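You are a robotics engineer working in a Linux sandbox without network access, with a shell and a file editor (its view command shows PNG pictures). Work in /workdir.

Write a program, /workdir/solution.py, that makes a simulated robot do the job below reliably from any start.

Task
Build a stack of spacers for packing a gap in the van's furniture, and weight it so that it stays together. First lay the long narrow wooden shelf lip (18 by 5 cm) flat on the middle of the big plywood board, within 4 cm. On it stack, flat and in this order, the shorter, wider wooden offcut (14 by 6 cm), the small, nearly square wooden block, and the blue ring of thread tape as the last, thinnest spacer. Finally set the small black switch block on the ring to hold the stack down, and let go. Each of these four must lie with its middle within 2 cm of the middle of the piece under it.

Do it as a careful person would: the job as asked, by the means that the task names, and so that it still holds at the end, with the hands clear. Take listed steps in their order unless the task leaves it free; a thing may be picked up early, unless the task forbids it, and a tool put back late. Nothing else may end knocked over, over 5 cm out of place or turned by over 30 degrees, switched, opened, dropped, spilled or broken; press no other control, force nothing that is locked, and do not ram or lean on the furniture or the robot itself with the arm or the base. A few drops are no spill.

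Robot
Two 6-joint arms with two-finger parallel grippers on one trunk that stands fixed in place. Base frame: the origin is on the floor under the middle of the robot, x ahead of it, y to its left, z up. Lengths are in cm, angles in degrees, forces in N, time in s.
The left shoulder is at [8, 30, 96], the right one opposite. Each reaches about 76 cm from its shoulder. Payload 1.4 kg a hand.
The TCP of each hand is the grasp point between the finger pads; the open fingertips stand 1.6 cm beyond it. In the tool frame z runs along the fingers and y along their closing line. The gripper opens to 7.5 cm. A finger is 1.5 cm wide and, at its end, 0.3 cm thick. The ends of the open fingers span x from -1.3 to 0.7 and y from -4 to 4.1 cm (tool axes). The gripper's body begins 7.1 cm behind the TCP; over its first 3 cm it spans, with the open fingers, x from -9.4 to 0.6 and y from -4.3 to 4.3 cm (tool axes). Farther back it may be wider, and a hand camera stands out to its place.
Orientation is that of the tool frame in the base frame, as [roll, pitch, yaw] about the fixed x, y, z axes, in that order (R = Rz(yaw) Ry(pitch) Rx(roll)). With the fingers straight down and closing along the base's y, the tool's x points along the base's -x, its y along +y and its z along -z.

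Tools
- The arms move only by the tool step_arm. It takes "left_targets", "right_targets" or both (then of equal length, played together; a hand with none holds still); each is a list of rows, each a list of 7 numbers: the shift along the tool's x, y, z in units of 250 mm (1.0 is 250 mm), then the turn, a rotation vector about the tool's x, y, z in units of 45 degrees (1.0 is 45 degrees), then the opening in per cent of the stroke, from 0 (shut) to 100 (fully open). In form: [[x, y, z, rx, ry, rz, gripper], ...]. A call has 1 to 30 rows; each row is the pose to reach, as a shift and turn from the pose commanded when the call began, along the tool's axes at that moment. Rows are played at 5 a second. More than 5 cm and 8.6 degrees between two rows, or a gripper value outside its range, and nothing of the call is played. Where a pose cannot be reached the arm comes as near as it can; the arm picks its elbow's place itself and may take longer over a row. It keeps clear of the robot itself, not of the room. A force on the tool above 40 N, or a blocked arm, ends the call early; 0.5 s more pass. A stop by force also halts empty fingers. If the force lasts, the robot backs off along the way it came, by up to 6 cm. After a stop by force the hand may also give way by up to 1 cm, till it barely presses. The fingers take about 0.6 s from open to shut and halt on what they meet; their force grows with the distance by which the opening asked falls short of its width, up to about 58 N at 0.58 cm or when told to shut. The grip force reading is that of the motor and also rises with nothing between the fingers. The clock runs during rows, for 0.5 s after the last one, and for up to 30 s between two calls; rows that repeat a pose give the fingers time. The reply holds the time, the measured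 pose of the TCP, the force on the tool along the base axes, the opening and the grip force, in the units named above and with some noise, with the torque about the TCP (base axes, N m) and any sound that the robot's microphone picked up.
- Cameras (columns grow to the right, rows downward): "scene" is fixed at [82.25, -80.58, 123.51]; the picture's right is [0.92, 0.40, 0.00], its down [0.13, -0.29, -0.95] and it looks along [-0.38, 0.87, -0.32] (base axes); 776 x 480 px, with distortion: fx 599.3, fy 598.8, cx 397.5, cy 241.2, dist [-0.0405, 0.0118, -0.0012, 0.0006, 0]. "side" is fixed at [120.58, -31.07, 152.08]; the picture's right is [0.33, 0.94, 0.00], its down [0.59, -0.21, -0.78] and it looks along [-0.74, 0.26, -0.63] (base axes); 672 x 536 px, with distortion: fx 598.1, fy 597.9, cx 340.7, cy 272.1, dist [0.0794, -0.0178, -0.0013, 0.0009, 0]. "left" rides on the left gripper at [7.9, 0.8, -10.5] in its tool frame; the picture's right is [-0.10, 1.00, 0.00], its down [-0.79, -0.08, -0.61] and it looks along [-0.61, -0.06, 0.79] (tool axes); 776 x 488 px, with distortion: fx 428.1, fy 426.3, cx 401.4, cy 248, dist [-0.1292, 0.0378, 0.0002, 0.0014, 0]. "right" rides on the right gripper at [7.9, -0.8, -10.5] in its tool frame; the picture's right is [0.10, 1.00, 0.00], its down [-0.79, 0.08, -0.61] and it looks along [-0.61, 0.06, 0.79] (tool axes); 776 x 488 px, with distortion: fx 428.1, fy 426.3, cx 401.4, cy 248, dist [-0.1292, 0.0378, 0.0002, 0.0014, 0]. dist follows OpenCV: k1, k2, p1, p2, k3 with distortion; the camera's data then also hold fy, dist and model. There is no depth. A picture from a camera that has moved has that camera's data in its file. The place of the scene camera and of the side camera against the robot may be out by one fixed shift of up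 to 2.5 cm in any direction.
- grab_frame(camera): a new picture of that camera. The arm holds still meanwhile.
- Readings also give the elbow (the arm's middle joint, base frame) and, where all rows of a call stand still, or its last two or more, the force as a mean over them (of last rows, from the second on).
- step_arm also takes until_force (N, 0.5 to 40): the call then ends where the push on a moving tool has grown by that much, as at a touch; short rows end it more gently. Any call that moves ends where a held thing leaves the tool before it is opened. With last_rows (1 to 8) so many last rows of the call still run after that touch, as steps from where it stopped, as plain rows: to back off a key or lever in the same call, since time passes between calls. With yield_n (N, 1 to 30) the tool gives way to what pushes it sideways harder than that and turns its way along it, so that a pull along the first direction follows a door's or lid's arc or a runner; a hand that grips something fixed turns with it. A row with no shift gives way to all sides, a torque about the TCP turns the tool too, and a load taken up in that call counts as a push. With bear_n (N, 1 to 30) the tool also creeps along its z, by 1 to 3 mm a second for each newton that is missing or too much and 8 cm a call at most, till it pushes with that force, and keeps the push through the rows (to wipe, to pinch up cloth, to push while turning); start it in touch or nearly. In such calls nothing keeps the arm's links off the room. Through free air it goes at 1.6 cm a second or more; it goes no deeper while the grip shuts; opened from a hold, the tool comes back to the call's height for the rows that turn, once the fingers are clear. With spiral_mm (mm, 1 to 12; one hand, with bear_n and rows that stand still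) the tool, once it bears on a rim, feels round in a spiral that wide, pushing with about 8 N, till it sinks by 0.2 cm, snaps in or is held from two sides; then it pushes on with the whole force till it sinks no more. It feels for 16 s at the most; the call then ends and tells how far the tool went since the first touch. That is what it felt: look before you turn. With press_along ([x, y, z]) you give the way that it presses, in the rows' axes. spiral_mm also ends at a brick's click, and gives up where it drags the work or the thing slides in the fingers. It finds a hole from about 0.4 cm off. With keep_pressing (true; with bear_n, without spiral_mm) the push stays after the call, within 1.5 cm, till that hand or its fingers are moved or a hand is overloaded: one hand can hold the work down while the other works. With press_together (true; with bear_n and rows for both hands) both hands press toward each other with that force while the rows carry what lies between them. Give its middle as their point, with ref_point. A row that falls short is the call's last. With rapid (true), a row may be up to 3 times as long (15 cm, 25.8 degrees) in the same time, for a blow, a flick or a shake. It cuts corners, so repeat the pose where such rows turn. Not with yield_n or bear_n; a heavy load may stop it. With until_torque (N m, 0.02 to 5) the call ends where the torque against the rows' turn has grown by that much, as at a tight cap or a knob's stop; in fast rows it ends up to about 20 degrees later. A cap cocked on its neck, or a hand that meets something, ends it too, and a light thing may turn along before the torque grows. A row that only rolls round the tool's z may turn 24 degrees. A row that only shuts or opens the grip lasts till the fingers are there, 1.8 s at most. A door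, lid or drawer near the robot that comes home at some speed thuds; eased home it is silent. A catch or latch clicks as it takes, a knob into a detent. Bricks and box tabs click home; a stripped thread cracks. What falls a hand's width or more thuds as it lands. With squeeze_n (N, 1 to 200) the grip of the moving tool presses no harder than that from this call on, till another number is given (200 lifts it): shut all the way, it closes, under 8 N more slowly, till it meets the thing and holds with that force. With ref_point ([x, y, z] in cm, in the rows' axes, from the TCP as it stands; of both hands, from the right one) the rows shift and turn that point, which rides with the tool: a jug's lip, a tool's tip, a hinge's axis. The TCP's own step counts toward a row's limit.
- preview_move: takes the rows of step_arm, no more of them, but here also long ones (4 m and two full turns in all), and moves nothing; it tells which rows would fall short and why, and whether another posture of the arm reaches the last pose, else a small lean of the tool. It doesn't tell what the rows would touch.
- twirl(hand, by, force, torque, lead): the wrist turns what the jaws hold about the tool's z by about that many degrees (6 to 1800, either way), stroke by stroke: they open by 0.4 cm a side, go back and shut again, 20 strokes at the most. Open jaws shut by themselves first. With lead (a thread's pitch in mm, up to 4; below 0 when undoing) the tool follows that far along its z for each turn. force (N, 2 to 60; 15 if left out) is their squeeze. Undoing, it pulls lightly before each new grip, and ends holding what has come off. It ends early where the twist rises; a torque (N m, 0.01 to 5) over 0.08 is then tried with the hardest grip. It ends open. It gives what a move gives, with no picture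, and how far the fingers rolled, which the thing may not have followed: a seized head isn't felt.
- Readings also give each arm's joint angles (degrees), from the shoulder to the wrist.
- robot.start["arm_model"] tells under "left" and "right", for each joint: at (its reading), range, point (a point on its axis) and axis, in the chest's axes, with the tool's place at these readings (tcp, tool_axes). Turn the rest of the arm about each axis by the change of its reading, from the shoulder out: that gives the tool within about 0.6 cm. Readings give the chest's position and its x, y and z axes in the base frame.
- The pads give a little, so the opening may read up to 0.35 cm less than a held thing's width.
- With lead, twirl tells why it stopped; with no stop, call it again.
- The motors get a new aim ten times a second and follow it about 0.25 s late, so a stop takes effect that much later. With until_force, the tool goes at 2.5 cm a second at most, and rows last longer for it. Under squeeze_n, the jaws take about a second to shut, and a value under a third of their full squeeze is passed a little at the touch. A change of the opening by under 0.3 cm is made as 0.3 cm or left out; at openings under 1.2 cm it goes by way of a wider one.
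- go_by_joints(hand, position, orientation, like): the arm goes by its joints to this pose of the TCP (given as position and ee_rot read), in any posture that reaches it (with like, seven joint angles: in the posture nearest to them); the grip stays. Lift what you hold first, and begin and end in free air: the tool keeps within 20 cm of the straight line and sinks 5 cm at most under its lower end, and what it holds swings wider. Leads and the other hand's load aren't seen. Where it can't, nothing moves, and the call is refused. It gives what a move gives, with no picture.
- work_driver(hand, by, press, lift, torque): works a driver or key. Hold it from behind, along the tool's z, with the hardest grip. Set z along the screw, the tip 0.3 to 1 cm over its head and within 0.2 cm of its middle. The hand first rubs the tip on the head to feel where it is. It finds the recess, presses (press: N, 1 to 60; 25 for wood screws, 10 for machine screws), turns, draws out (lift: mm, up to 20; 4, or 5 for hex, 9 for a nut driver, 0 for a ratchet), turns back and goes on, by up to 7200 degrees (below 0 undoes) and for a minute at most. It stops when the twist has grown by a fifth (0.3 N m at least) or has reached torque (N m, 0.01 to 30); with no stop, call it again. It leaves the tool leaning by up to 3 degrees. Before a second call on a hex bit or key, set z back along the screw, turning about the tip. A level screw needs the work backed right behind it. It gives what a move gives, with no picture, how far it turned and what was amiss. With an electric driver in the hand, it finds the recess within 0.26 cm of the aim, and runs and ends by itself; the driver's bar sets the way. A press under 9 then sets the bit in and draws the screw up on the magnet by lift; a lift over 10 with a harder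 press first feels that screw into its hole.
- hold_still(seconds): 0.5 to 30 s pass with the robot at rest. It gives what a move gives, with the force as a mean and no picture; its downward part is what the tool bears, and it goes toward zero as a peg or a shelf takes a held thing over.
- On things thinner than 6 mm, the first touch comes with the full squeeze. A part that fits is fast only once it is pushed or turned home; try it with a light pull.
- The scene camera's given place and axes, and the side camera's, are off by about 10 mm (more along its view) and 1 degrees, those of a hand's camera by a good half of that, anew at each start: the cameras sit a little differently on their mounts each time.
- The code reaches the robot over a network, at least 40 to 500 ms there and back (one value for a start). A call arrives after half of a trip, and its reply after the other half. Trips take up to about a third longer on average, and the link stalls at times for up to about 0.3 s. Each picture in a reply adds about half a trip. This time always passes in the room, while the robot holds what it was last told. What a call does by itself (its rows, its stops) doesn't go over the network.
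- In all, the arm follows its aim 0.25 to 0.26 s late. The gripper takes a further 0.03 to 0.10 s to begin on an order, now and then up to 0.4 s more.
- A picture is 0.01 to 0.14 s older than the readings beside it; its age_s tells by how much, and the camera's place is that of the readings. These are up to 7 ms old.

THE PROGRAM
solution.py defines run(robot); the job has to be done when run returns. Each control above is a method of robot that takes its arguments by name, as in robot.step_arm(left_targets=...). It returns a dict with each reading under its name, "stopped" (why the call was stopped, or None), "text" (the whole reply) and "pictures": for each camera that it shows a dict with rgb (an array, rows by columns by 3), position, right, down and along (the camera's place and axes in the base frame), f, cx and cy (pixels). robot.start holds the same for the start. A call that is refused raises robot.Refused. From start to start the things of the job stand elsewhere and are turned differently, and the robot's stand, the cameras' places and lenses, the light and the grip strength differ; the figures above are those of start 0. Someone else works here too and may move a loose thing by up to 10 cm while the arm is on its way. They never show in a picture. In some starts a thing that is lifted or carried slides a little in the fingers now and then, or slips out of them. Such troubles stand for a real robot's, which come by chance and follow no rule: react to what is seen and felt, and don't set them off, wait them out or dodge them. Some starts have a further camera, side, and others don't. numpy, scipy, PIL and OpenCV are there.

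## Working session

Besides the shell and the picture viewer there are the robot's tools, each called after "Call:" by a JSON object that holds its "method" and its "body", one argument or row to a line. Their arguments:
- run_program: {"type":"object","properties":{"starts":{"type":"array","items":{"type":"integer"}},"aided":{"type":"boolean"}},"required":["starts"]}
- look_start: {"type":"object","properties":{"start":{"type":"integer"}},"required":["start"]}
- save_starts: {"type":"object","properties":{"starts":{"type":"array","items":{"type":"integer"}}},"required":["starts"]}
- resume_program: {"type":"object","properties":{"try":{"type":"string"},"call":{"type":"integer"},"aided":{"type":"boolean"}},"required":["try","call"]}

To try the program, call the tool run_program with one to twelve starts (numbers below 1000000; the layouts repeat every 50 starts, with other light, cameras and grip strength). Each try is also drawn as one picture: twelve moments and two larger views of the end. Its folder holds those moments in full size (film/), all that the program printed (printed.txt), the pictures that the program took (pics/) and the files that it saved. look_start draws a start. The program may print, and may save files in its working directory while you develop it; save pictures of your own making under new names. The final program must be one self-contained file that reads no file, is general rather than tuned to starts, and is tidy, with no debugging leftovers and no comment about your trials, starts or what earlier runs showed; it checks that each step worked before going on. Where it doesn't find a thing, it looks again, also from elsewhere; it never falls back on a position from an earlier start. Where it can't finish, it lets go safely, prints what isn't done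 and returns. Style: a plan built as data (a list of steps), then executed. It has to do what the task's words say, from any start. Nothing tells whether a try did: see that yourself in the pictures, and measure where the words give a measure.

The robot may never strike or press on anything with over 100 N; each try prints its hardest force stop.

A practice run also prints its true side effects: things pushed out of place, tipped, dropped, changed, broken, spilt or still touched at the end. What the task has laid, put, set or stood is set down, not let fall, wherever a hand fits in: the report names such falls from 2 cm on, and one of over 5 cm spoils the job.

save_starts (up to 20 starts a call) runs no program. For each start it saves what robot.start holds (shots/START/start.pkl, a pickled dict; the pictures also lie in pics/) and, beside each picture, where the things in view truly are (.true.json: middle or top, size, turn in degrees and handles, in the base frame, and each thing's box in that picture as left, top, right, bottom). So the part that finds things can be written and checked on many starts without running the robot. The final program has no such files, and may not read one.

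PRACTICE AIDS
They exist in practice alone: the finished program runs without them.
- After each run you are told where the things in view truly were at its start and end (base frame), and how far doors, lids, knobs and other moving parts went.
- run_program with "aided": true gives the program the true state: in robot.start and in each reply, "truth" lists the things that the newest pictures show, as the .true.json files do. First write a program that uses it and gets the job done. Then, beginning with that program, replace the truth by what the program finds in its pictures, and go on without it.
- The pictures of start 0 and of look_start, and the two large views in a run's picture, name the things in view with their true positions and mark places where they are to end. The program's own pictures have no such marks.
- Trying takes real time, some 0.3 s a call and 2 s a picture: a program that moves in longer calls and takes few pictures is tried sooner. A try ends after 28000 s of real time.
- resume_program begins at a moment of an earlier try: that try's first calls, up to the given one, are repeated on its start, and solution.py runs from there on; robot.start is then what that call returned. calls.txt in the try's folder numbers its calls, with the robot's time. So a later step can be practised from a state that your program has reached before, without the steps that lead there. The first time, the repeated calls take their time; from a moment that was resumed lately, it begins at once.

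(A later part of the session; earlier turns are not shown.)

```bash
cd /workdir; cat src/d_world.py src/e_finding.py
```

```text
# ---------------------------------------------------------------- what is where

def spread(cm, degrees):
    return np.r_[np.broadcast_to(cm, 3), np.radians(np.broadcast_to(degrees, 3))]


# An arm's errors: joint offsets, the shoulder's mount, the camera's seat, and a rest that varies with posture.
OFFSETS, MOUNT, SEAT, REST = slice(0, 6), slice(6, 12), slice(12, 18), slice(18, 24)
ARM_SPREAD = np.r_[0.25, 0.3, 0.2, 3.0, 1.5, 2.7, spread([0.2, 0.3, 0.12], [0.2, 0.3, 0.3]),
                   spread([0.45, 0.45, 0.7], [0.3, 0.25, 0.7]), spread(0.1, 0.15)]
USUAL_OFFSETS = np.array([0, 0.3, 0.05, 0, 0, 0])
USUAL_MOUNT = spread([0, 0, -0.2], [0, -1.0, 0])
SAG = np.array([0, 0.12, 0.08, 0.41, 0, 0])
UPRIGHT = np.array([0.0, 26, 93, 61, 90, 0])    # in this posture the wrist's offsets leave the TCP in place

# How little may be known of a thing's pose.
ANYWHERE = spread([6, 6, 0.02], [0.1, 0.1, 20])
LAID = spread([0.25, 0.25, 0.02], [0.1, 0.1, 2])
NUDGED = spread([0.8, 0.8, 0], [0, 0, 7])
TIPPED = spread([0.4, 0.4, 0.35], [8, 8, 4])
ROCKED = spread([0.15, 0.15, 0.05], [3, 3, 0])
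GRIPPED = spread([0.2, 0.12, 0.2], [1.2, 1.5, 1.2])
CREPT = spread([0.04, 0.01, 0.04], [0.1, 0.4, 0.1])
SAGGED = spread([0.06, 0.02, 0.6], [0.3, 1, 0.3])
PIVOTED = spread([0.06, 0.02, 0.1], [0.3, 6, 0.3])
SLID = spread([0.2, 0.03, 0.7], [0.5, 9, 0.5])
DEBUG = False

# The search for edges: per round the blur, the next round's jitter in pixels, and how many guesses it keeps.
SEARCH_ROUNDS = ((0, 4, 200), (0, 3, 150), (0, 2, 100), (1, 1.5, 60), (1, 1, 40), (2, 0.7, 20), (2, 0.4, 8), (2, 0, 1))


@dataclass
class Strokes:
    """Short pieces of the edges that a picture should show, in their owners' axes."""
    owner: np.ndarray
    a: np.ndarray
    b: np.ndarray
    inward: np.ndarray
    tone: np.ndarray
    exactness: np.ndarray

    def only(self, kept):
        return Strokes(*(column[kept] for column in vars(self).values()))


class World:
    """A Kalman filter over the errors of both arms and the poses of the things."""

    def __init__(self, start):
        self.kinematics = {hand: Kinematics(start, hand) for hand in HANDS}
        sizes = {**{hand: len(ARM_SPREAD) for hand in HANDS}, **{name: 6 for name in SHAPES}}
        ends = np.cumsum(list(sizes.values()))
        self.index = {key: np.arange(end - size, end) for (key, size), end in zip(sizes.items(), ends)}
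        self.state, self.cov = np.zeros(ends[-1]), np.eye(ends[-1])
        self.anchor, self.holder, self.bench_edge = {}, {}, MAP_X[0]
        self.joints, self.loads, self.opening, self.given_seat, self.levers = {}, {}, {}, {}, {}
        self.random = np.random.default_rng(0)
        for hand in HANDS:
            self._reset(self.index[hand], ARM_SPREAD)
            self.read(hand, start)
            pose, points, axes = self.kinematics[hand].chain(UPRIGHT)
            self.levers[hand] = np.radians(np.cross(axes, pose[:3, 3] - points))[3:]
            self.given_seat[hand] = inverse(self.kinematics[hand].tool) @ Picture(start["pictures"][hand]).given

    def _reset(self, index, sigma):
        self.state[index], self.cov[index], self.cov[:, index] = 0, 0, 0
        self.cov[index, index] = np.square(sigma)

    def read(self, hand, reply):
        """Takes over an arm's readings; the farther it has moved, the less is known of its rest error."""
        kinematics = self.kinematics[hand]
        coarse = np.array(reply[hand + "_joint angles"])[kinematics.used]
        fine = kinematics.solve(read_pose(reply, hand), coarse, margin=-5)
        joints = coarse if fine is None or abs(fine - coarse).max() > 1 else fine
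        if hand in self.joints:
            moved = max(np.linalg.norm(joints - self.joints[hand]) - 0.06, 0)
            keep, rest = np.exp(-max(moved / 20, np.sqrt(moved / 40))), self.index[hand][REST]
            self.state[rest] *= keep
            self.cov[rest] *= keep
            self.cov[:, rest] *= keep
            self.cov[rest, rest] += (1 - keep ** 2) * ARM_SPREAD[REST] ** 2
        self.joints[hand], self.loads[hand] = joints, kinematics.loads(joints)
        self.opening[hand] = reply[hand + "_opening"]

    def tool(self, hand, state=None, joints=None):
        """Where the tool really is, now or at other joint readings."""
        errors = (self.state if state is None else state)[self.index[hand]]
        loads = self.loads[hand] if joints is None else self.kinematics[hand].loads(joints)
        joints = self.joints[hand] if joints is None else joints
        pose = self.kinematics[hand].forward(joints + USUAL_OFFSETS + errors[OFFSETS] + SAG * loads)
        shoulder = self.kinematics[hand].points[1]
        pose[:3, 3] -= shoulder + errors[OFFSETS][3:] @ self.levers[hand]
        pose = nudge(USUAL_MOUNT + errors[MOUNT]) @ pose @ nudge(errors[REST])
        pose[:3, 3] += shoulder
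        return pose

    def joints_for(self, hand, goal, seed, margin=1.0):
        """The joint readings at which the tool really is at the goal, or None."""
        kinematics, joints = self.kinematics[hand], seed
        for _ in range(3):
            error = inverse(self.tool(hand, joints=joints)) @ kinematics.forward(joints)
            joints = kinematics.solve(goal @ error, joints, margin)
            if joints is None:
                break
        return joints

    def seat(self, hand, state=None):
        """The camera's pose in the tool's axes."""
        return self.given_seat[hand] @ nudge((self.state if state is None else state)[self.index[hand][SEAT]])

    def camera(self, hand):
        return self.tool(hand) @ self.seat(hand)

    def bulk(self, hand, joints=None):
        """Balls round an arm and its hand, each as x, y, z and radius."""
        tool = self.tool(hand, joints=joints)
        _, shoulder, elbow, wrist, *_ = self.kinematics[hand].chain(self.joints[hand] if joints is None else joints)[1]
        balls = np.vstack([[0, 0, -2, 4.5], HAND_BULK]) * [1, SIDE[hand], 1, 1]
        links = dotted([shoulder, elbow, wrist], 5)
        return np.vstack([np.c_[apply(tool, balls[:, :3]), balls[:, 3]], np.c_[links, np.full(len(links), 4.8)]])

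    def bench(self):
        return Prism(rectangle(100, 240) + [self.bench_edge + 50, 0], 0, BENCH_Z, "wood")

    def local(self, name, state=None):
        """A thing's pose in the base frame, or in the axes of the tool that holds it."""
        return self.anchor[name] @ nudge((self.state if state is None else state)[self.index[name]])

    def pose(self, name):
        return self.tool(self.holder[name]) @ self.local(name) if self.holder[name] else self.local(name)

    def put(self, name, pose, sigma, holder=None):
        self.anchor[name] = inverse(self.tool(holder)) @ pose if holder else pose
        self.holder[name] = holder
        self._reset(self.index[name], np.full(6, 1e-5))
        self.loosen(name, sigma)

    def loosen(self, name, sigma):
        """Lets a thing have moved by about sigma: in its own axes, or if it is held, in upright axes at the pads."""
        way = np.eye(6)
        if self.holder[name]:
            up = self.tool(self.holder[name])[2]
            pads = inverse(self.local(name)) @ nudge([0, 0, 0.8, 0, np.arctan2(up[0], up[2]), 0])
            way[:3, :3] = way[3:, 3:] = pads[:3, :3]
            way[:3, 3:] = np.cross(pads[:3, 3], pads[:3, :3].T).T
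        way[5] *= SHAPES[name].period > 0
        self.cov[np.ix_(self.index[name], self.index[name])] += way @ np.diag(sigma ** 2) @ way.T

    def held_by(self, hand):
        return next((name for name, holder in self.holder.items() if holder == hand), None)

    def middle(self, name):
        """The middle of a thing's top, where the next piece is to lie."""
        return apply(self.pose(name), [*centroid(SHAPES[name].body.outline), SHAPES[name].top])

    def uppermost(self, name):
        """The thing on top of the pile that this thing bears; itself if it bears none."""
        for other in self.anchor:
            if other != name and not self.holder[other]:
                x, y, z = apply(inverse(self.pose(name)), self.pose(other)[:3, 3])
                above = self.pose(other)[2, 3] > self.pose(name)[2, 3] + 0.5
                if above and z > 1 and SHAPES[name].body.distance(np.array([x, y, 0.5])) < 0.5:
                    return self.uppermost(other)
        return name

    def forget(self, name):
        self.anchor.pop(name, None)
        self.holder.pop(name, None)

    def save(self):
        return self.state.copy(), self.cov.copy(), dict(self.anchor), dict(self.holder)

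    def restore(self, saved):
        self.state, self.cov, self.anchor, self.holder = (part.copy() for part in saved)

    def _in_camera(self, hand, state):
        """The frame of each thing, and of the fingers, in the camera's axes."""
        frames = {"fingers": inverse(self.seat(hand, state))}
        frames[hand], frames[None] = frames["fingers"], frames["fingers"] @ inverse(self.tool(hand, state))
        for name, holder in self.holder.items():
            if holder not in frames:
                frames[holder] = frames[None] @ self.tool(holder, state)
            frames[name] = frames[holder] @ self.local(name, state)
        return frames

    def _placed(self, hand, strokes, points, state):
        """Points of the strokes, in the camera's axes."""
        frames, placed = self._in_camera(hand, state), np.empty_like(points)
        for owner in set(strokes.owner):
            placed[..., strokes.owner == owner, :] = apply(frames[owner], points[..., strokes.owner == owner, :])
        return placed

    def _pixels(self, picture, hand, strokes, points, state):
        return picture.project(self._placed(hand, strokes, points, state))

    def _in_the_open(self, frames, points, names, rim=-0.02):
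        """Which of these points, given in the camera's axes, none of the named things hides."""
        kept = np.ones(len(points), bool)
        for name in names:
            back = inverse(frames[name])
            for part in SHAPES[name].parts:
                kept &= ~part.hides(apply(back, points), back[:3, 3], rim)
        return kept

    def _strokes(self, picture, hand, names):
        frames, rows = self._in_camera(hand, self.state), []
        for name in names:
            if name == "fingers":
                edges = [(*finger_points(line[i:i + 2], self.opening[hand], side), np.array([0, way * side, 0]), "black")
                         for line, way in ((FINGER_BACK, 1), (FINGER_FRONT, -1)) for i in (0, 1) for side in (1, -1)]
            else:
                edges = [edge for part in SHAPES[name].parts for edge in part.edges(inverse(frames[name])[:3, 3])]
            on_bench = name in SHAPES and self.pose(name)[2, 3] < BENCH_Z + 1
            for a, b, inward, tone in edges:
                tone = "any" if tone == "wood" and not on_bench else tone
                length = np.linalg.norm(b - a) * picture.focal[0] / max(apply(frames[name], (a + b) / 2)[2], 8)
                cuts = np.linspace(a, b, max(1, round(length / 20)) + 1)
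                rows += [(name, p, q, inward / np.linalg.norm(inward), TONES[tone], 0.1 if tone == "glossy" else 0.045)
                         for p, q in zip(cuts, cuts[1:])]
        if not rows:
            return Strokes(*[np.zeros(0)] * 6)
        strokes = Strokes(*(np.array(column) for column in zip(*rows)))
        middles = self._placed(hand, strokes, (strokes.a + strokes.b) / 2, self.state)
        kept = (middles[:, 2] > 3) & picture.inside(picture.project(middles), -60)
        kept &= self._in_the_open(frames, middles, self.anchor, np.where(strokes.owner == "fingers", 0.3, -0.02)[:, None])
        back = inverse(frames[None])
        kept &= ~self.bench().hides(apply(back, middles) + 0.2 * UP, back[:3, 3] - 0.2 * UP, 0)
        return strokes.only(kept)

    def _slopes(self, picture, hand, strokes):
        """The strokes' middles in pixels, and how they move with each part of the state."""
        middles, owners = (strokes.a + strokes.b) / 2, set(strokes.owner) - {"fingers"}
        pixels = self._pixels(picture, hand, strokes, middles, self.state)
        slopes = np.zeros((*pixels.shape, len(self.state)))
        for key in {hand} | owners | {self.holder[name] or hand for name in owners}:
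            for i in self.index[key]:
                state = self.state.copy()
                state[i] += 1e-4
                slopes[..., i] = (self._pixels(picture, hand, strokes, middles, state) - pixels) / 1e-4
        return pixels, slopes

    def _search(self, picture, hand, strokes, within):
        """Moves the state to where the edges fit best, within its spread and about so many pixels."""
        pixels, slopes = self._slopes(picture, hand, strokes)
        values, vectors = np.linalg.eigh(self.cov)
        root = vectors * np.sqrt(values.clip(0))
        _, sizes, ways = np.linalg.svd((slopes @ root).reshape(-1, len(root)), full_matrices=False)
        sizes /= np.sqrt(len(pixels))
        if sizes[0] < 0.6:
            return
        shrink = (within / np.hypot(sizes, within))[sizes > 0.5]
        ways, sizes = root @ ways[sizes > 0.5].T * shrink, sizes[sizes > 0.5] * shrink
        moves = (slopes @ ways).reshape(-1, len(sizes)).T.astype(np.float32) / 2
        a, b = self._pixels(picture, hand, strokes, np.array([strokes.a, strokes.b]), self.state)
        weights = np.minimum(np.linalg.norm(b - a, axis=1) / 20, 1.3).astype(np.float32)
        direction = np.rint(np.arctan2((b - a)[:, 0], (a - b)[:, 1]) / np.pi * Picture.DIRECTIONS).astype(int)
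        blind = np.ones(picture.maps.shape[2:], bool)
        blind[2:-2, 2:-2] = False if "fingers" in strokes.owner else picture.hidden[::2, ::2][2:-2, 2:-2] > 0
        maps = np.where(blind, np.float32(0.08), picture.maps)
        guesses = 1.3 * self.random.standard_normal((int(np.clip(6 * np.prod(1 + sizes / 3), 500, 20000)), len(sizes)))
        guesses[0] = 0
        for level, jitter, kept in SEARCH_ROUNDS:
            spots = (guesses.astype(np.float32) @ moves).reshape(len(guesses), -1, 2) + (pixels / 2 + 0.25).astype(np.float32)
            x, y = (spots[..., i].clip(0, blind.shape[1 - i] - 1).astype(np.int32) for i in (0, 1))
            score = maps[level][direction % Picture.DIRECTIONS, y, x] @ weights - 0.12 * (guesses ** 2).sum(axis=1)
            best = guesses[np.argsort(-score)[:kept]]
            guesses = np.tile(best, (2000 // kept, 1))
            guesses[len(best):] += self.random.standard_normal(guesses[len(best):].shape) * np.minimum(jitter / sizes, 0.5)
        if DEBUG: print('      search', set(strokes.owner), sizes.round(1), best[0].round(1), round(float(score.max()),1), len(pixels))
        self.state += ways @ best[0]

    def _measure(self, picture, hand, strokes, reach):
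        """Each stroke's normal, the offset of its edge, that edge's clearness, and the stroke's worth.

        Offsets count in pixels, or close to the camera in the strokes' own exactness.
        """
        middles = (strokes.a + strokes.b) / 2
        points = np.array([strokes.a, strokes.b, middles, middles + 0.05 * strokes.inward])
        points = self._placed(hand, strokes, points, self.state)
        a, b, middle, inner = picture.project(points)
        unit = np.maximum(strokes.exactness * picture.focal[0] / np.maximum(points[2, :, 2], 6), 1)[:, None]
        length = np.linalg.norm(b - a, axis=1)
        normals = (b - a)[:, ::-1] * [-1, 1] / np.maximum(length, 1e-6)[:, None]
        normals *= np.where(((inner - middle) * normals).sum(axis=1) < 0, -1, 1)[:, None]
        offsets, clear = picture.match(a, b, normals * unit, strokes.tone, reach)
        seen = np.where(strokes.owner == "fingers", picture.inside(middle), picture.in_sight(a) & picture.in_sight(b))
        return normals / unit, offsets, clear, seen * np.minimum(length / 20, 1)

    def _refine(self, picture, hand, strokes, prior, trust):
        """An iterated filter update, from the present state on."""
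        for count, reach in enumerate((5, 4, 3, 2.5, 2, 2)):
            if count % 2 == 0:
                slopes = self._slopes(picture, hand, strokes)[1]
            normals, offsets, clear, worth = self._measure(picture, hand, strokes, reach)
            rows = np.einsum("ij,ijk->ik", normals, slopes)
            wanted, left = offsets + rows @ (self.state - prior), offsets
            for _ in range(3):
                weights = trust * worth * clear / (1 + (left / (0.3 * reach)) ** 2) ** 2
                information = rows.T @ (rows * weights[:, None])
                gain = self.cov @ np.linalg.inv(np.eye(len(prior)) + information @ self.cov)
                self.state = prior + gain @ rows.T @ (weights * wanted)
                left = wanted - rows @ (self.state - prior)
        self.cov = (gain + gain.T) / 2

    def fits(self, picture, hand, names):
        """How well the picture bears out each of these things."""
        strokes = self._strokes(picture, hand, names)
        if not len(strokes.owner):
            return {name: Fit(0, 0, 0) for name in names}
        _, offsets, clear, worth = self._measure(picture, hand, strokes, 2.5)
        met = worth * np.minimum(clear / 0.6, 1) * np.clip(2 - abs(offsets), 0, 1)
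        a, b = self._pixels(picture, hand, strokes, np.array([strokes.a, strokes.b]), self.state)
        whole = np.minimum(np.linalg.norm(b - a, axis=1) / 20, 1)
        if "switch" in names:
            frames = self._in_camera(hand, self.state)
            inside = apply(frames["switch"], SWITCH_INSIDE)
            inside = inside[np.linalg.norm(inside, axis=1) < np.median(np.linalg.norm(inside, axis=1))]     # behind the near wall
            dark = picture.darkness(inside[self._in_the_open(frames, inside, set(self.anchor) - {"switch"})])
            met[strokes.owner == "switch"] *= min(dark / 0.8, 1) ** 2
        return {name: Fit(*(float(part[strokes.owner == name].sum()) for part in (whole, worth, met))) for name in names}

    def observe(self, picture, hand, names, within=1e6, trust=1.0):
        """Fits these things, or the fingers, to a picture. Gives the fit of each."""
        prior, strokes = self.state.copy(), self._strokes(picture, hand, names)
        if len(strokes.owner) > 3:
            self._search(picture, hand, strokes, within)
            strokes = self._strokes(picture, hand, names)
        if len(strokes.owner) > 3:
            self._refine(picture, hand, strokes, prior, trust)
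        else:
            self.state = prior
        return self.fits(picture, hand, names)


@dataclass
class Fit:
    """How many strokes of a thing face the camera, how many the picture should show, and how many it does."""
    whole: float
    due: float
    met: float

    @property
    def share(self):
        return self.met / max(self.due, 1e-6)

    def convinces(self, name, leniency=0.0):
        return self.due > max(0.65 * self.whole, 4) and self.share > SHAPES[name].sure - leniency


# ---------------------------------------------------------------- finding things

CELL = 0.3
FARTHEST = 65      # from a shoulder to the near end of a thing that is worth finding
MAP_X, MAP_Y = np.arange(27, 84, CELL), np.arange(-57, 57, CELL)


class Map:
    """A picture as a map of one level, with the means to try an outline at every place."""

    def __init__(self, picture, camera, z):
        log, self.seen = picture.from_above(picture.log, camera, MAP_X, MAP_Y, z)
        light, bluer, self.redness = ((log - picture.bench_colour) @ np.float32(TONES[tone])
                                      for tone in ("lit", "blue", "wood"))
        self.kinds = {"wood": (bluer < 0.22) & (light > -2), "blue": bluer > 0.65,
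                      "black": (light < -1.3) & (bluer > 0.22) & (bluer < 0.75)}
        self.clear = cv2.erode(self.seen.astype(np.uint8), np.ones((3, 3))).astype(np.float32)
        even = cv2.transform(log, picture.whiten)
        self.slopes = [cv2.Sobel(even, -1, 1 - dx, dx) / 8 * self.clear[..., None] for dx in (1, 0)]
        self.edges = {}

    def edge(self, heading):
        """How clear an edge runs through each cell along this heading."""
        heading = 5 * round(heading / 5) % 180
        if heading not in self.edges:
            x, y = ahead(heading)[:2]
            stroke = np.zeros((11, 11), np.float32)
            for step in np.linspace(-4, 4, 33):
                stroke[round(5 + step * x), round(5 + step * y)] += 1 / 33
            across = cv2.filter2D(cv2.addWeighted(self.slopes[0], -y, self.slopes[1], x, 0), -1, stroke)
            square = cv2.transform(across * across, np.ones((1, 3), np.float32))
            edge = cv2.GaussianBlur(cv2.dilate(square / (square + 30), np.ones((2, 2))), (0, 0), 0.8)
            self.edges[heading] = np.pad((edge - 0.7 * cv2.blur(edge, (17, 17))) * self.clear, 70)
        return self.edges[heading]

    def outline_score(self, outline):
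        total, count = np.zeros(self.seen.shape, np.float32), 0
        for a, b in zip(outline, np.roll(outline, -1, axis=0)):
            pieces = max(np.linalg.norm(b - a) / 2.2, 1e-3)
            edge = self.edge(np.degrees(np.arctan2(*(b - a)[::-1])))
            for share in (np.arange(np.ceil(pieces)) + 0.5) / np.ceil(pieces):
                x, y = 70 + np.rint((a + share * (b - a)) / CELL).astype(int)
                total += edge[x:x + len(MAP_X), y:y + len(MAP_Y)] * (pieces / np.ceil(pieces))
            count += pieces
        return total / count

    def _mean(self, image, mask):
        mask = mask.astype(np.float32) / mask.sum()
        share = cv2.filter2D(self.clear, -1, mask)
        return np.where(share > 0.4, cv2.filter2D(image * self.clear, -1, mask) / (share + 1e-6), np.nan)

    def colour_score(self, outline, tone):
        """How well the colours inside the outline and round it suit a thing of this tone; 0 if they don't."""
        size = int(np.linalg.norm(outline, axis=1).max() / CELL) + 12
        inside = np.zeros((2 * size + 1,) * 2, np.uint8)
        cv2.fillPoly(inside, [np.rint(outline[:, ::-1] / CELL + size).astype(np.int32)], 1)
        around = cv2.dilate(inside, np.ones((19, 19))) - cv2.dilate(inside, np.ones((9, 9)))
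        filled = self._mean(self.kinds[tone], inside)
        if tone == "wood":
            redder = self._mean(self.redness, inside) - self._mean(self.redness, around)
            return np.where(filled > 0.65, (redder / 0.02).clip(0.01, 1), 0)
        bare = self._mean(self.kinds["wood"], around)
        return np.where((filled > 0.55) & (bare > 0.6), filled + bare - 1, 0)

    def places(self, shape, free):
        """The best places for a thing among the free cells, each as score, x, y and yaw."""
        best, yaws = np.full(self.seen.shape, -1.0), np.zeros(self.seen.shape)
        for yaw in range(0, shape.period or 1, 5):
            outline = shape.body.outline @ flat(0, 0, 0, yaw)[:2, :2].T
            if yaw % 15 == 0:
                colour = self.colour_score(outline, shape.body.tone)
            score = np.where(free & (colour > 0), self.outline_score(outline) + 0.25 * colour, -1)
            best, yaws = np.maximum(best, score), np.where(score > best, yaw, yaws)
        peaks = np.argwhere((best > 0.35) & (best == cv2.dilate(best, np.ones((9, 9)))))
        return sorted(((best[i, j], MAP_X[i], MAP_Y[j], yaws[i, j]) for i, j in peaks), reverse=True)[:4]


def bench_edge(picture, camera):
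    """The x at which the bright bench top begins, or None."""
    red, seen = picture.from_above(picture.log[..., 0].copy(), camera, MAP_X, MAP_Y, BENCH_Z)
    rise, seen = red[2:] - red[:-2], seen[2:] & seen[:-2]
    steps = [np.median(row[kept]) if kept.sum() > 80 else 0 for row, kept in zip(rise, seen)]
    return MAP_X[1 + np.argmax(steps)] if max(steps) > 0.15 else None


def find(world, hand, picture, name, under, doubted, leniency=0.0):
    """Looks for a thing that lies on the bench, or on another thing. Gives whether it is there."""
    shape, z = SHAPES[name], world.pose(under)[2, 3] + SHAPES[under].body.high if under else BENCH_Z
    cells = np.stack(np.meshgrid(MAP_X, MAP_Y, [z + 0.9], indexing="ij"), axis=-1)[:, :, 0]
    reach = np.min([np.linalg.norm((cells - arm.points[0])[..., :2], axis=-1) for arm in world.kinematics.values()], axis=0)
    free = (cells[..., 0] > world.bench_edge) & (reach < FARTHEST + np.linalg.norm(shape.body.outline, axis=1).max())
    for other in set(world.anchor) - set(doubted):
        distance = SHAPES[other].body.distance(apply(inverse(world.pose(other)), cells) * [1, 1, 0] + 0.5 * UP)
        if other == under:
            free &= distance < 1
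        elif not world.holder[other] and world.pose(other)[2, 3] > z - 1:
            free &= distance > shape.body.offsets[:-2].min() - 0.8
    saved, best = world.save(), (0, world.save())
    for score, x, y, yaw in Map(picture, world.camera(hand), z + shape.body.high).places(shape, free):
        world.put(name, flat(x, y, z, yaw), ANYWHERE)
        fit = world.observe(picture, hand, [name], within=3.5)[name]
        if DEBUG: print("   ", name, round(score, 2), round(x, 1), round(y, 1), yaw, fit)
        if fit.convinces(name, leniency) and fit.met > best[0]:
            best = fit.met, world.save()
        world.restore(saved)
    world.restore(best[1])
    return name in world.anchor
```

```bash
cd /workdir; cat src/f_arm.py src/g_room.py src/h_plan.py
```

```text
# ---------------------------------------------------------------- moving an arm

class Trouble(Exception):
    """A step did not go as planned and has to be thought over."""


@contextmanager
def reported():
    """Tells of a trouble, and goes on."""
    try:
        yield
    except Trouble as trouble:
        print("Trouble:", trouble)


class Arm:
    """Moves one arm by its joints, and makes up for their friction."""
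    FRICTION = np.array([0.15, 0.6, 0.45, 0.5, 0.22, 0.18])

    def __init__(self, robot, world, hand):
        self.robot, self.world, self.hand = robot, world, hand
        self.kinematics = world.kinematics[hand]
        self.command, self.aim = read_pose(robot.start, hand), world.joints[hand].copy()
        self.lag = {1: self.FRICTION.copy(), -1: -self.FRICTION}
        self.way = np.zeros(6)
        self.grip = 100.0

    @property
    def joints(self):
        return self.world.joints[self.hand]

    def _play(self, aims, **options):
        for first in range(0, len(aims), 30):
            poses = [self.kinematics.forward(aim) for aim in aims[first:first + 30]]
            steps = [inverse(self.command) @ pose for pose in poses]
            rows = [[*(step[:3, 3] / 25).tolist(), *(np.degrees(turn_vector(step[:3, :3])) / 45).tolist(), self.grip]
                    for step in steps]
            try:
                reply = self.robot.step_arm(**{self.hand + "_targets": rows}, **options)
            except self.robot.Refused as refusal:
                raise Trouble(f"the {self.hand} arm refused to move: {refusal}") from refusal
            for hand in HANDS:
                self.world.read(hand, reply)
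            self.command, self.aim = poses[-1], aims[first:first + 30][-1]
            if reply["stopped"] or "out of reach" in reply["text"]:
                self._come_to_rest()
                raise Trouble(f"the {self.hand} arm was stopped: {reply['stopped'] or 'out of reach'}")

    def _come_to_rest(self):
        """Makes the pose in which the arm rests its command, so that the next rows count from a known pose."""
        hand, reply = self.hand, self.robot.hold_still(seconds=1.0)
        with suppress(self.robot.Refused):
            self.robot.go_by_joints(hand=hand, position=reply[hand + "_position"], orientation=reply[hand + "_ee_rot"],
                                    like=reply[hand + "_joint angles"])
        self.world.read(hand, reply)
        self.command, self.aim = read_pose(reply, hand), self.joints.copy()

    def follow(self, path, pace=3.0):
        """Goes through these joint readings, by about so many cm a row."""
        aims, aim, at = [], self.aim, self.joints
        moved = np.zeros(6, bool)
        for joints in self.kinematics.sample([at, *path], pace)[1:]:
            moving = abs(joints - at) > 0.06
            self.way = np.where(moving, np.sign(joints - at), self.way)
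            wanted = np.where(moving, joints + np.where(self.way > 0, self.lag[1], self.lag[-1]), aim)
            wanted = wanted.clip(self.kinematics.range[:, 0] + 0.3, self.kinematics.range[:, 1] - 0.3)
            aims += self.kinematics.sample([aim, wanted], 4.5, 8)[1:]
            aim, at, moved = wanted, np.where(moving, joints, at), moved | moving
        if moved.any():
            self._play(aims + aims[-1:])
            for way, lag in self.lag.items():
                seen = (self.aim - self.joints).clip(way * self.FRICTION - 1.5, way * self.FRICTION + 1.5)
                lag += np.where(moved & (self.way == way), 0.25 * (seen - lag), 0)

    def reach(self, goal):
        joints = self.world.joints_for(self.hand, goal, self.joints)
        if joints is None:
            raise Trouble(f"the {self.hand} arm can't reach there")
        return joints

    def glide(self, goal, pace=1.0):
        """Takes the tool along a straight line."""
        start = self.world.tool(self.hand)
        count = int(apart(start, goal)[0] / 1.5) + 1
        self.follow([self.reach(between(start, goal, (i + 1) / count)) for i in range(count)], pace)

    def settle(self, goal, within=0.1, tries=4):
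        """Corrects till the tool is that near to the goal. Gives what is left, in cm."""
        for _ in range(tries):
            if apart(self.world.tool(self.hand), goal)[0] < within:
                break
            self.glide(goal)
        return apart(self.world.tool(self.hand), goal)[0]

    def trim(self, point, by, joints, axes):
        """Shifts a point that rides with the tool along some axes, by a few joints. The rest stay stuck."""
        _, pivots, ways = self.kinematics.chain(self.joints)
        slope = np.radians(np.cross(ways, point - pivots))[joints][:, axes].T
        goal = self.joints.copy()
        goal[joints] += np.linalg.lstsq(slope, np.asarray(by)[axes], rcond=None)[0].clip(-2.5, 2.5)
        self.follow([goal], 0.15)

    def set_jaws(self, opening, squeeze=200):
        self.grip = float(np.clip(100 * opening / FULL_OPENING, 0, 100))
        self._play([self.aim] * 3, squeeze_n=squeeze)
        return self.world.opening[self.hand]


# ---------------------------------------------------------------- room to move

LEAST_ROOM, TRAVEL_ROOM = 0.15, 1.6


class Room:
    """Tells where a hand can be, given the bench and the things that are known."""

    def __init__(self, world, hand, opening=None, without=None):
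        self.world, self.hand, self.kinematics = world, hand, world.kinematics[hand]
        self.shoulder = self.kinematics.points[0]
        opening = world.opening[hand] if opening is None else opening
        fingers = np.vstack([finger_points(FINGER_BULK, opening, side) for side in (1, -1)])
        self.balls = np.vstack([np.c_[fingers, np.zeros(len(fingers))], HAND_BULK * [1, SIDE[hand], 1, 1]])
        self.obstacles = [(np.eye(4), world.bench())]
        self.obstacles += [(inverse(world.pose(name)), SHAPES[name].bulk)
                           for name in world.anchor if name != without and world.holder[name] != hand]

    def _distances(self, points):
        return np.min([prism.distance(apply(back, points)) for back, prism in self.obstacles], axis=0)

    def of_hand(self, tool):
        return (self._distances(apply(tool, self.balls[:, :3])) - self.balls[:, 3]).min()

    def tightness(self, tool):
        """The cost of a pose that leaves the camera or the gripper's body little room."""
        balls = self.balls[-len(HAND_BULK):]
        return max(0, 1.2 - (self._distances(apply(tool, balls[:, :3])) - balls[:, 3]).min())

    def of_thing(self, name, pose):
        rim = SHAPES[name].rim
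        return self._distances(apply(pose, np.vstack([rim, rim[::3] * 0.4, rim + SHAPES[name].top * UP]))).min()

    def at(self, tool):
        """The room round the hand and what it holds."""
        load = self.world.held_by(self.hand)
        return min(self.of_hand(tool), self.of_thing(load, tool @ self.world.local(load)) if load else np.inf)

    def of_arms(self, joints):
        """The room between this arm and the other."""
        own, other = self.world.bulk(self.hand, joints), self.world.bulk(OTHER[self.hand])
        return (np.linalg.norm(own[:, None, :3] - other[:, :3], axis=2) - own[:, 3:] - other[:, 3]).min()

    def outward(self, point):
        """The heading from the shoulder to a point."""
        return bearing(np.asarray(point)[:2] - self.shoulder[:2])

    def posture(self, tool, margin=3):
        """The joints for a pose that is within reach with some degrees to spare, or None."""
        wrist = apply(tool, [0, 0, -16.65])
        if np.linalg.norm(wrist - self.kinematics.points[1]) > 60:
            return None
        seed = UPRIGHT + [-SIDE[self.hand] * self.outward(wrist), 0, 0, -30, 0, 0]
        joints = self.world.joints_for(self.hand, tool, seed, margin)
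        return joints if joints is not None and joints[ELBOW] >= LEAST_BEND + 2.5 * margin else None

    def _raised(self, joints, z):
        """The same tool pose at a greater height, drawn in as far as the arm needs."""
        tool = self.world.tool(self.hand, joints=joints)
        if tool[2, 3] >= z:
            return joints
        for inward in (0, 2, 4, 7, 10, 14):
            raised = self.posture(shifted(tool, (z - tool[2, 3]) * UP - inward * ahead(self.outward(tool[:3, 3]))))
            if raised is not None and raised[ELBOW] > EASY_BEND - 3:
                return raised
        return joints

    def is_free(self, path, wanted=TRAVEL_ROOM):
        """Whether the room along a path is as wanted, or near its ends as much as these allow."""
        path = self.kinematics.sample(path, 1.0)
        tools = np.array([self.world.tool(self.hand, joints=joints) for joints in path])
        rooms = np.array([self.at(tool) for tool in tools])
        if min(self.of_arms(joints) for joints in path[::-3]) < min(self.of_arms(path[0]) - 0.5, 1):
            return False
        allowed = [rooms[end] + 0.25 * np.linalg.norm(tools[:, :3, 3] - tools[end, :3, 3], axis=1) for end in (0, -1)]
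        return (rooms > np.minimum(np.minimum(*allowed), wanted) - 0.15).all()

    def route(self, goal, lift=0.0):
        """Joint readings that lead to the goal over whatever is in the way."""
        start = self.world.joints[self.hand]
        heights = sorted(self.world.tool(self.hand, joints=joints)[2, 3] for joints in (start, goal))
        for z in [heights[0] + lift, *(heights[1] + rise for rise in (0, 2, 4, 7, 11, 16))]:
            path = [self._raised(start, z), self._raised(goal, z), goal]
            if z >= heights[0] + lift and self.is_free([start, *path]):
                return path
        raise Trouble(f"the {self.hand} arm has no free way")

    def way_out(self, length=4.5):
        """The pose a short, straight way off that takes the hand most surely clear."""
        tool, best = self.world.tool(self.hand), None
        back = -ahead(bearing(tool[:, 2] - tool[:, 0]))
        for rank, slope in enumerate((None, 60, 90, 20, 0)):
            way = -tool[:3, 2] if slope is None else back * np.cos(np.radians(slope)) + UP * np.sin(np.radians(slope))
            if self.world.joints_for(self.hand, shifted(tool, length * way), self.world.joints[self.hand]) is not None:
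                rooms = [self.at(shifted(tool, share * length * way)) for share in np.linspace(0.15, 1, 7)]
                score = 3 * min(min(rooms), 0.3) + min(rooms[-1], 1.0) - 0.1 * rank
                if best is None or score > best[0]:
                    best = score, shifted(tool, length * way)
        return tool if best is None else best[1]


# ---------------------------------------------------------------- choosing grips and places

TILTS = (28, 34, 39, 43, 46, 49, 52, 55, 58, 61, 65)
HOOK_TILTS = (36, 42, 46, 50)
SLANTS = (0, 12, -12, 24, -24, 36, -36, 48, -48, 60, -60)     # of the fingers' heading against the arm's
HOVER, APPROACH, EASY_REACH = 2.2, 7.5, 60.5


@dataclass
class Grip:
    hand: str
    tool: np.ndarray     # the tool's pose in the thing's axes
    cost: float


@dataclass
class Spot:
    """Where a piece's middle is to come to lie, and on what; None is the bench."""
    point: np.ndarray
    under: str = None
    cost: float = 0.0
    rise: float = 0.0    # how far over the point the piece meets the leaning ring
    yaw: float = None    # how the piece is to be turned, if that matters


def grip_frame(shape, direction, short, tilt):
    """The tool with its tips just over the thing's underside, so far short of its middle."""
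    sine, cosine = np.sin(np.radians(tilt)), np.cos(np.radians(tilt))
    tips = 0.3 if shape.body.high < 2.5 else 0.8
    position = UP * (tips + 0.5 * sine + 1.6 * cosine) - ahead(direction) * (1.6 * sine - 0.5 * cosine - 0.3 + short)
    return tool_frame(position, direction, tilt)


def strain(joints):
    """The cost of an arm that is nearly stretched, or of a wrist that is bent far sideways."""
    return max(0, EASY_BEND - joints[ELBOW]) / 10 + ((joints[4] - 90) / 45) ** 2


def grips(world, name, pose):
    """The ways to take hold of a thing that lies in this pose, each still to be checked."""
    shape, found = SHAPES[name], []
    for hand in HANDS:
        outward = bearing(pose[:3, 3] - world.kinematics[hand].points[0]) - yaw_of(pose)
        for direction in (0, 90, 180, 270) if shape.period else [outward + slant for slant in SLANTS[:7]]:
            width, length = shape.span(ahead(direction + 90)), shape.span(ahead(direction))
            if width < FULL_OPENING - 0.4 and abs(wrap(direction - outward)) < 100:
                shorts = np.arange(0, length / 2 - 1.2, max(length / 8, 1.0) - 0.01) if shape.body.tone == "wood" else [0]
                found += [Grip(hand, grip_frame(shape, direction, short, tilt),
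                               abs(tilt - 42) / 25 + max(tilt - 56, 0) / 4 + 4 * short / length + 3 * (width > 6.5))
                          for short, tilt in product(shorts, TILTS)]
    return sorted(found, key=lambda grip: grip.cost)


def awkwardness(world, name, pose, under):
    """The cost of a piece that overhangs what is under it, or that crowds the things on the bench."""
    rim, cost = apply(pose, SHAPES[name].rim), 0.0
    if under:
        points = apply(inverse(world.pose(under)), rim) * [1, 1, 0] + 0.5 * UP
        cost += 1.5 * (SHAPES[under].body.distance(points) > 0.6).mean()
    elif rim[:, 0].min() < world.bench_edge + 2:
        return np.inf
    for other in set(world.anchor) - {name, under, "board" if under else None}:
        if not world.holder[other] and world.pose(other)[2, 3] < BENCH_Z + 1:
            points = apply(inverse(world.pose(other)), rim) * [1, 1, 0] + 0.5 * UP
            cost += 0.8 * max(0, 2.5 - SHAPES[other].body.distance(points).min())
    return cost


def best_goal(world, name, hand, tool, spots, limit=np.inf):
    """For a piece that is held with the tool so: the cheapest pose on one of the spots, and its cost."""
    room, best = Room(world, hand, without=name, opening=FULL_OPENING), (None, limit)
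    least_room, margin = (-0.4, 1) if world.holder[name] else (LEAST_ROOM, 4)
    for spot, slant in product(spots, SLANTS):
        yaw = room.outward(spot.point) + slant - bearing(tool[:, 2] - tool[:, 0])
        if spot.cost + (slant / 75) ** 2 >= best[1] or spot.yaw is not None and abs(wrap(yaw - spot.yaw, 180)) > 6:
            continue
        goal = flat(*spot.point, yaw)
        cost = spot.cost + awkwardness(world, name, goal, spot.under)
        if cost >= best[1] or room.of_hand(goal @ tool) < least_room \
                or room.of_thing(name, shifted(goal, (1 + 1.5 * spot.rise) * UP)) < 0.7:
            continue
        joints = room.posture(shifted(goal @ tool, (HOVER + spot.rise) * UP), margin)
        if joints is not None:
            cost += strain(joints) + room.tightness(goal @ tool) + 10 * max(0, 0.1 - room.of_hand(goal @ tool))
            best = (goal, cost) if cost < best[1] else best
    return best


def best_grip(world, name, spots, failed=()):
    """The cheapest grip with which a thing can be both taken and laid on one of the spots, and its cost."""
    pose, best = world.pose(name), (None, np.inf)
    rooms = {hand: Room(world, hand, opening=FULL_OPENING) for hand in HANDS}
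    for grip in grips(world, name, pose):
        if grip.cost >= best[1]:
            break
        room, tool = rooms[grip.hand], pose @ grip.tool
        if min(room.of_hand(tool @ frame([0, 0, -back])) for back in (0, 1.5, 3, 5)) < LEAST_ROOM:
            continue
        joints = room.posture(tool)
        if joints is not None and room.posture(tool @ frame([0, 0, -APPROACH]), margin=5) is not None:
            cost = grip.cost + strain(joints) + room.tightness(tool)
            cost += sum(other.hand == grip.hand and apart(other.tool, grip.tool)[1] < 7 for other in failed)
            goal, more = best_goal(world, name, grip.hand, grip.tool, spots, best[1] - cost)
            if goal is not None:
                best = grip, cost + more
    return best


def in_middle(world, under, slack):
    """The middle of a thing's top; where that is at the end of the arms' reach, a point up to slack nearer."""
    middle = world.middle(under)
    reach = min(np.linalg.norm((middle - arm.points[0])[:2]) for arm in world.kinematics.values())
    nearer = np.clip(reach - EASY_REACH, 0, slack)
    return [Spot(middle - way * ahead(bearing(middle)), under, way - nearer) for way in sorted({nearer, slack})]


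# A nut stands out of the block, all but as wide as the ring's hole, so that even a centred ring hardly balances
# on it. Set a little aside, the ring leans a known way, and the switch block's weight then holds it flat.
RING_ASIDE, RING_LEAN, RING_RISE = np.array([0, 0.6, 0]), 18, 0.7


def ring_aside(world):
    return (world.pose("ring")[:3, 3] - world.middle("block")) * [1, 1, 0]


def rock_ring(world, headroom=RING_RISE):
    """Expects the ring on the nut to lean as far as the room over it allows."""
    aside, lean = ring_aside(world), np.radians(RING_LEAN) * np.clip(headroom / RING_RISE, 0, 1)
    hinge = frame(world.middle("block") + aside / 2, turn(lean * ahead(bearing(aside) + 90)))
    world.put("ring", hinge @ frame(aside / 2), ROCKED)


def on_nut(world, under):
    return [Spot(world.middle(under) + RING_ASIDE, under)]


def against_lean(world, under):
    """On the ring, over that side of the nut which bears it."""
    aside = ring_aside(world)
    back = np.clip(1.25 - np.linalg.norm(aside), 0.1, 0.6) * ahead(bearing(aside))
    return [Spot(world.middle("block") - back + SHAPES[under].top * UP, "block", rise=RING_RISE)]


def spots_on_bench(world, name):
    """Places along the bench's front, where a piece is easy to take again."""
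    x, y = world.bench_edge + 3 + SHAPES[name].span(ahead(0)) / 2, world.pose(name)[1, 3]
    return [Spot(np.array([x, across, BENCH_Z]), None, abs(across - y) / 30 + abs(across) / 30) for across in range(-32, 33, 4)]


def stopovers(world, name, spots):
    """The places on the bench from which a piece can be taken anew and laid on one of the spots."""
    saved, found = world.save(), []
    for spot, yaw in product(spots_on_bench(world, name)[2:-2:2], range(0, SHAPES[name].period or 1, 30)):
        world.put(name, flat(*spot.point, yaw), LAID)
        if awkwardness(world, name, world.pose(name), None) < 2:
            cost = spot.cost + best_grip(world, name, spots)[1]
            found += [replace(spot, cost=cost, yaw=yaw if SHAPES[name].period else None)] * bool(cost < np.inf)
    world.restore(saved)
    return sorted(found, key=lambda spot: spot.cost)


def pulls(world, name):
    """Ways to hook a side of a thing and draw it in: the hook's place, and the thing's poses on the way."""
    shape, pose = SHAPES[name], world.pose(name)
    for direction, travel in product((0, 90, 180, 270), (4, 6, 8)):
        out, along = ahead(direction), ahead(direction + 90)
        depth, length = shape.span(out), shape.span(along)
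        for lever in (0, length / 2 - 2, 2 - length / 2) if length > 10 else (0,):
            # Pushed off its middle, a sliding thing turns about a point on the other side.
            pivot = -(length ** 2 + depth ** 2) / 12 / (lever or 1e-3)
            angle = np.degrees(travel / (lever - pivot))
            swings = [frame(pivot * along) @ flat(0, 0, 0, share * angle) @ frame(-pivot * along)
                      for share in np.linspace(0, 1, 5)]
            yield out * depth / 2 + lever * along, out, [pose @ swing for swing in swings]


def hook_path(room, hook, out, poses, tilt):
    """The poses of the shut fingers that come down behind the hook's place and follow it, or None."""
    heading, (sine, cosine) = room.outward(apply(poses[0], hook)), ahead(tilt)[[1, 0]]
    if (poses[0][:3, :3] @ out) @ ahead(heading) < 0.6:
        return None
    offset = UP * (0.6 + 0.5 * sine + 1.6 * cosine) + ahead(heading) * (1.3 * np.tan(np.radians(tilt + 8)) - 1.6 * sine + 0.5 * cosine)
    path = [tool_frame(apply(pose, hook) + offset, heading, tilt) for pose in poses]
    path = [shifted(path[0], 1.3 * ahead(heading) + height * UP) for height in (4, 0)] + path
    return path if all(room.of_hand(tool) > LEAST_ROOM and room.posture(tool) is not None for tool in path) else None


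def best_pull(world, name, spots):
    """The hand and the path that best draw a thing to where it can be taken, or None."""
    saved, best = world.save(), (None, np.inf)
    for hand, (hook, out, poses) in product(HANDS, list(pulls(world, name))):
        room = Room(world, hand, opening=0, without=name)
        if any(room.of_thing(name, shifted(pose, UP)) < min(0.9, room.of_thing(name, shifted(poses[0], UP))) for pose in poses):
            continue
        paths = filter(None, (hook_path(room, hook, out, poses, tilt) for tilt in HOOK_TILTS))
        path = min(paths, key=lambda path: max(0, EASY_BEND - room.posture(path[0])[ELBOW]), default=None)
        if path and poses[-1][0, 3] > world.bench_edge + 6:
            world.put(name, poses[-1], LAID)
            cost = min(best_grip(world, name, spots)[1], np.linalg.norm(poses[-1][:3, 3] - room.shoulder))
            cost += apart(path[2], path[-1])[0] / 8 + strain(room.posture(path[0]))
            world.restore(saved)
            best = ((hand, path), cost) if cost < best[1] else best
    return best[0]
```

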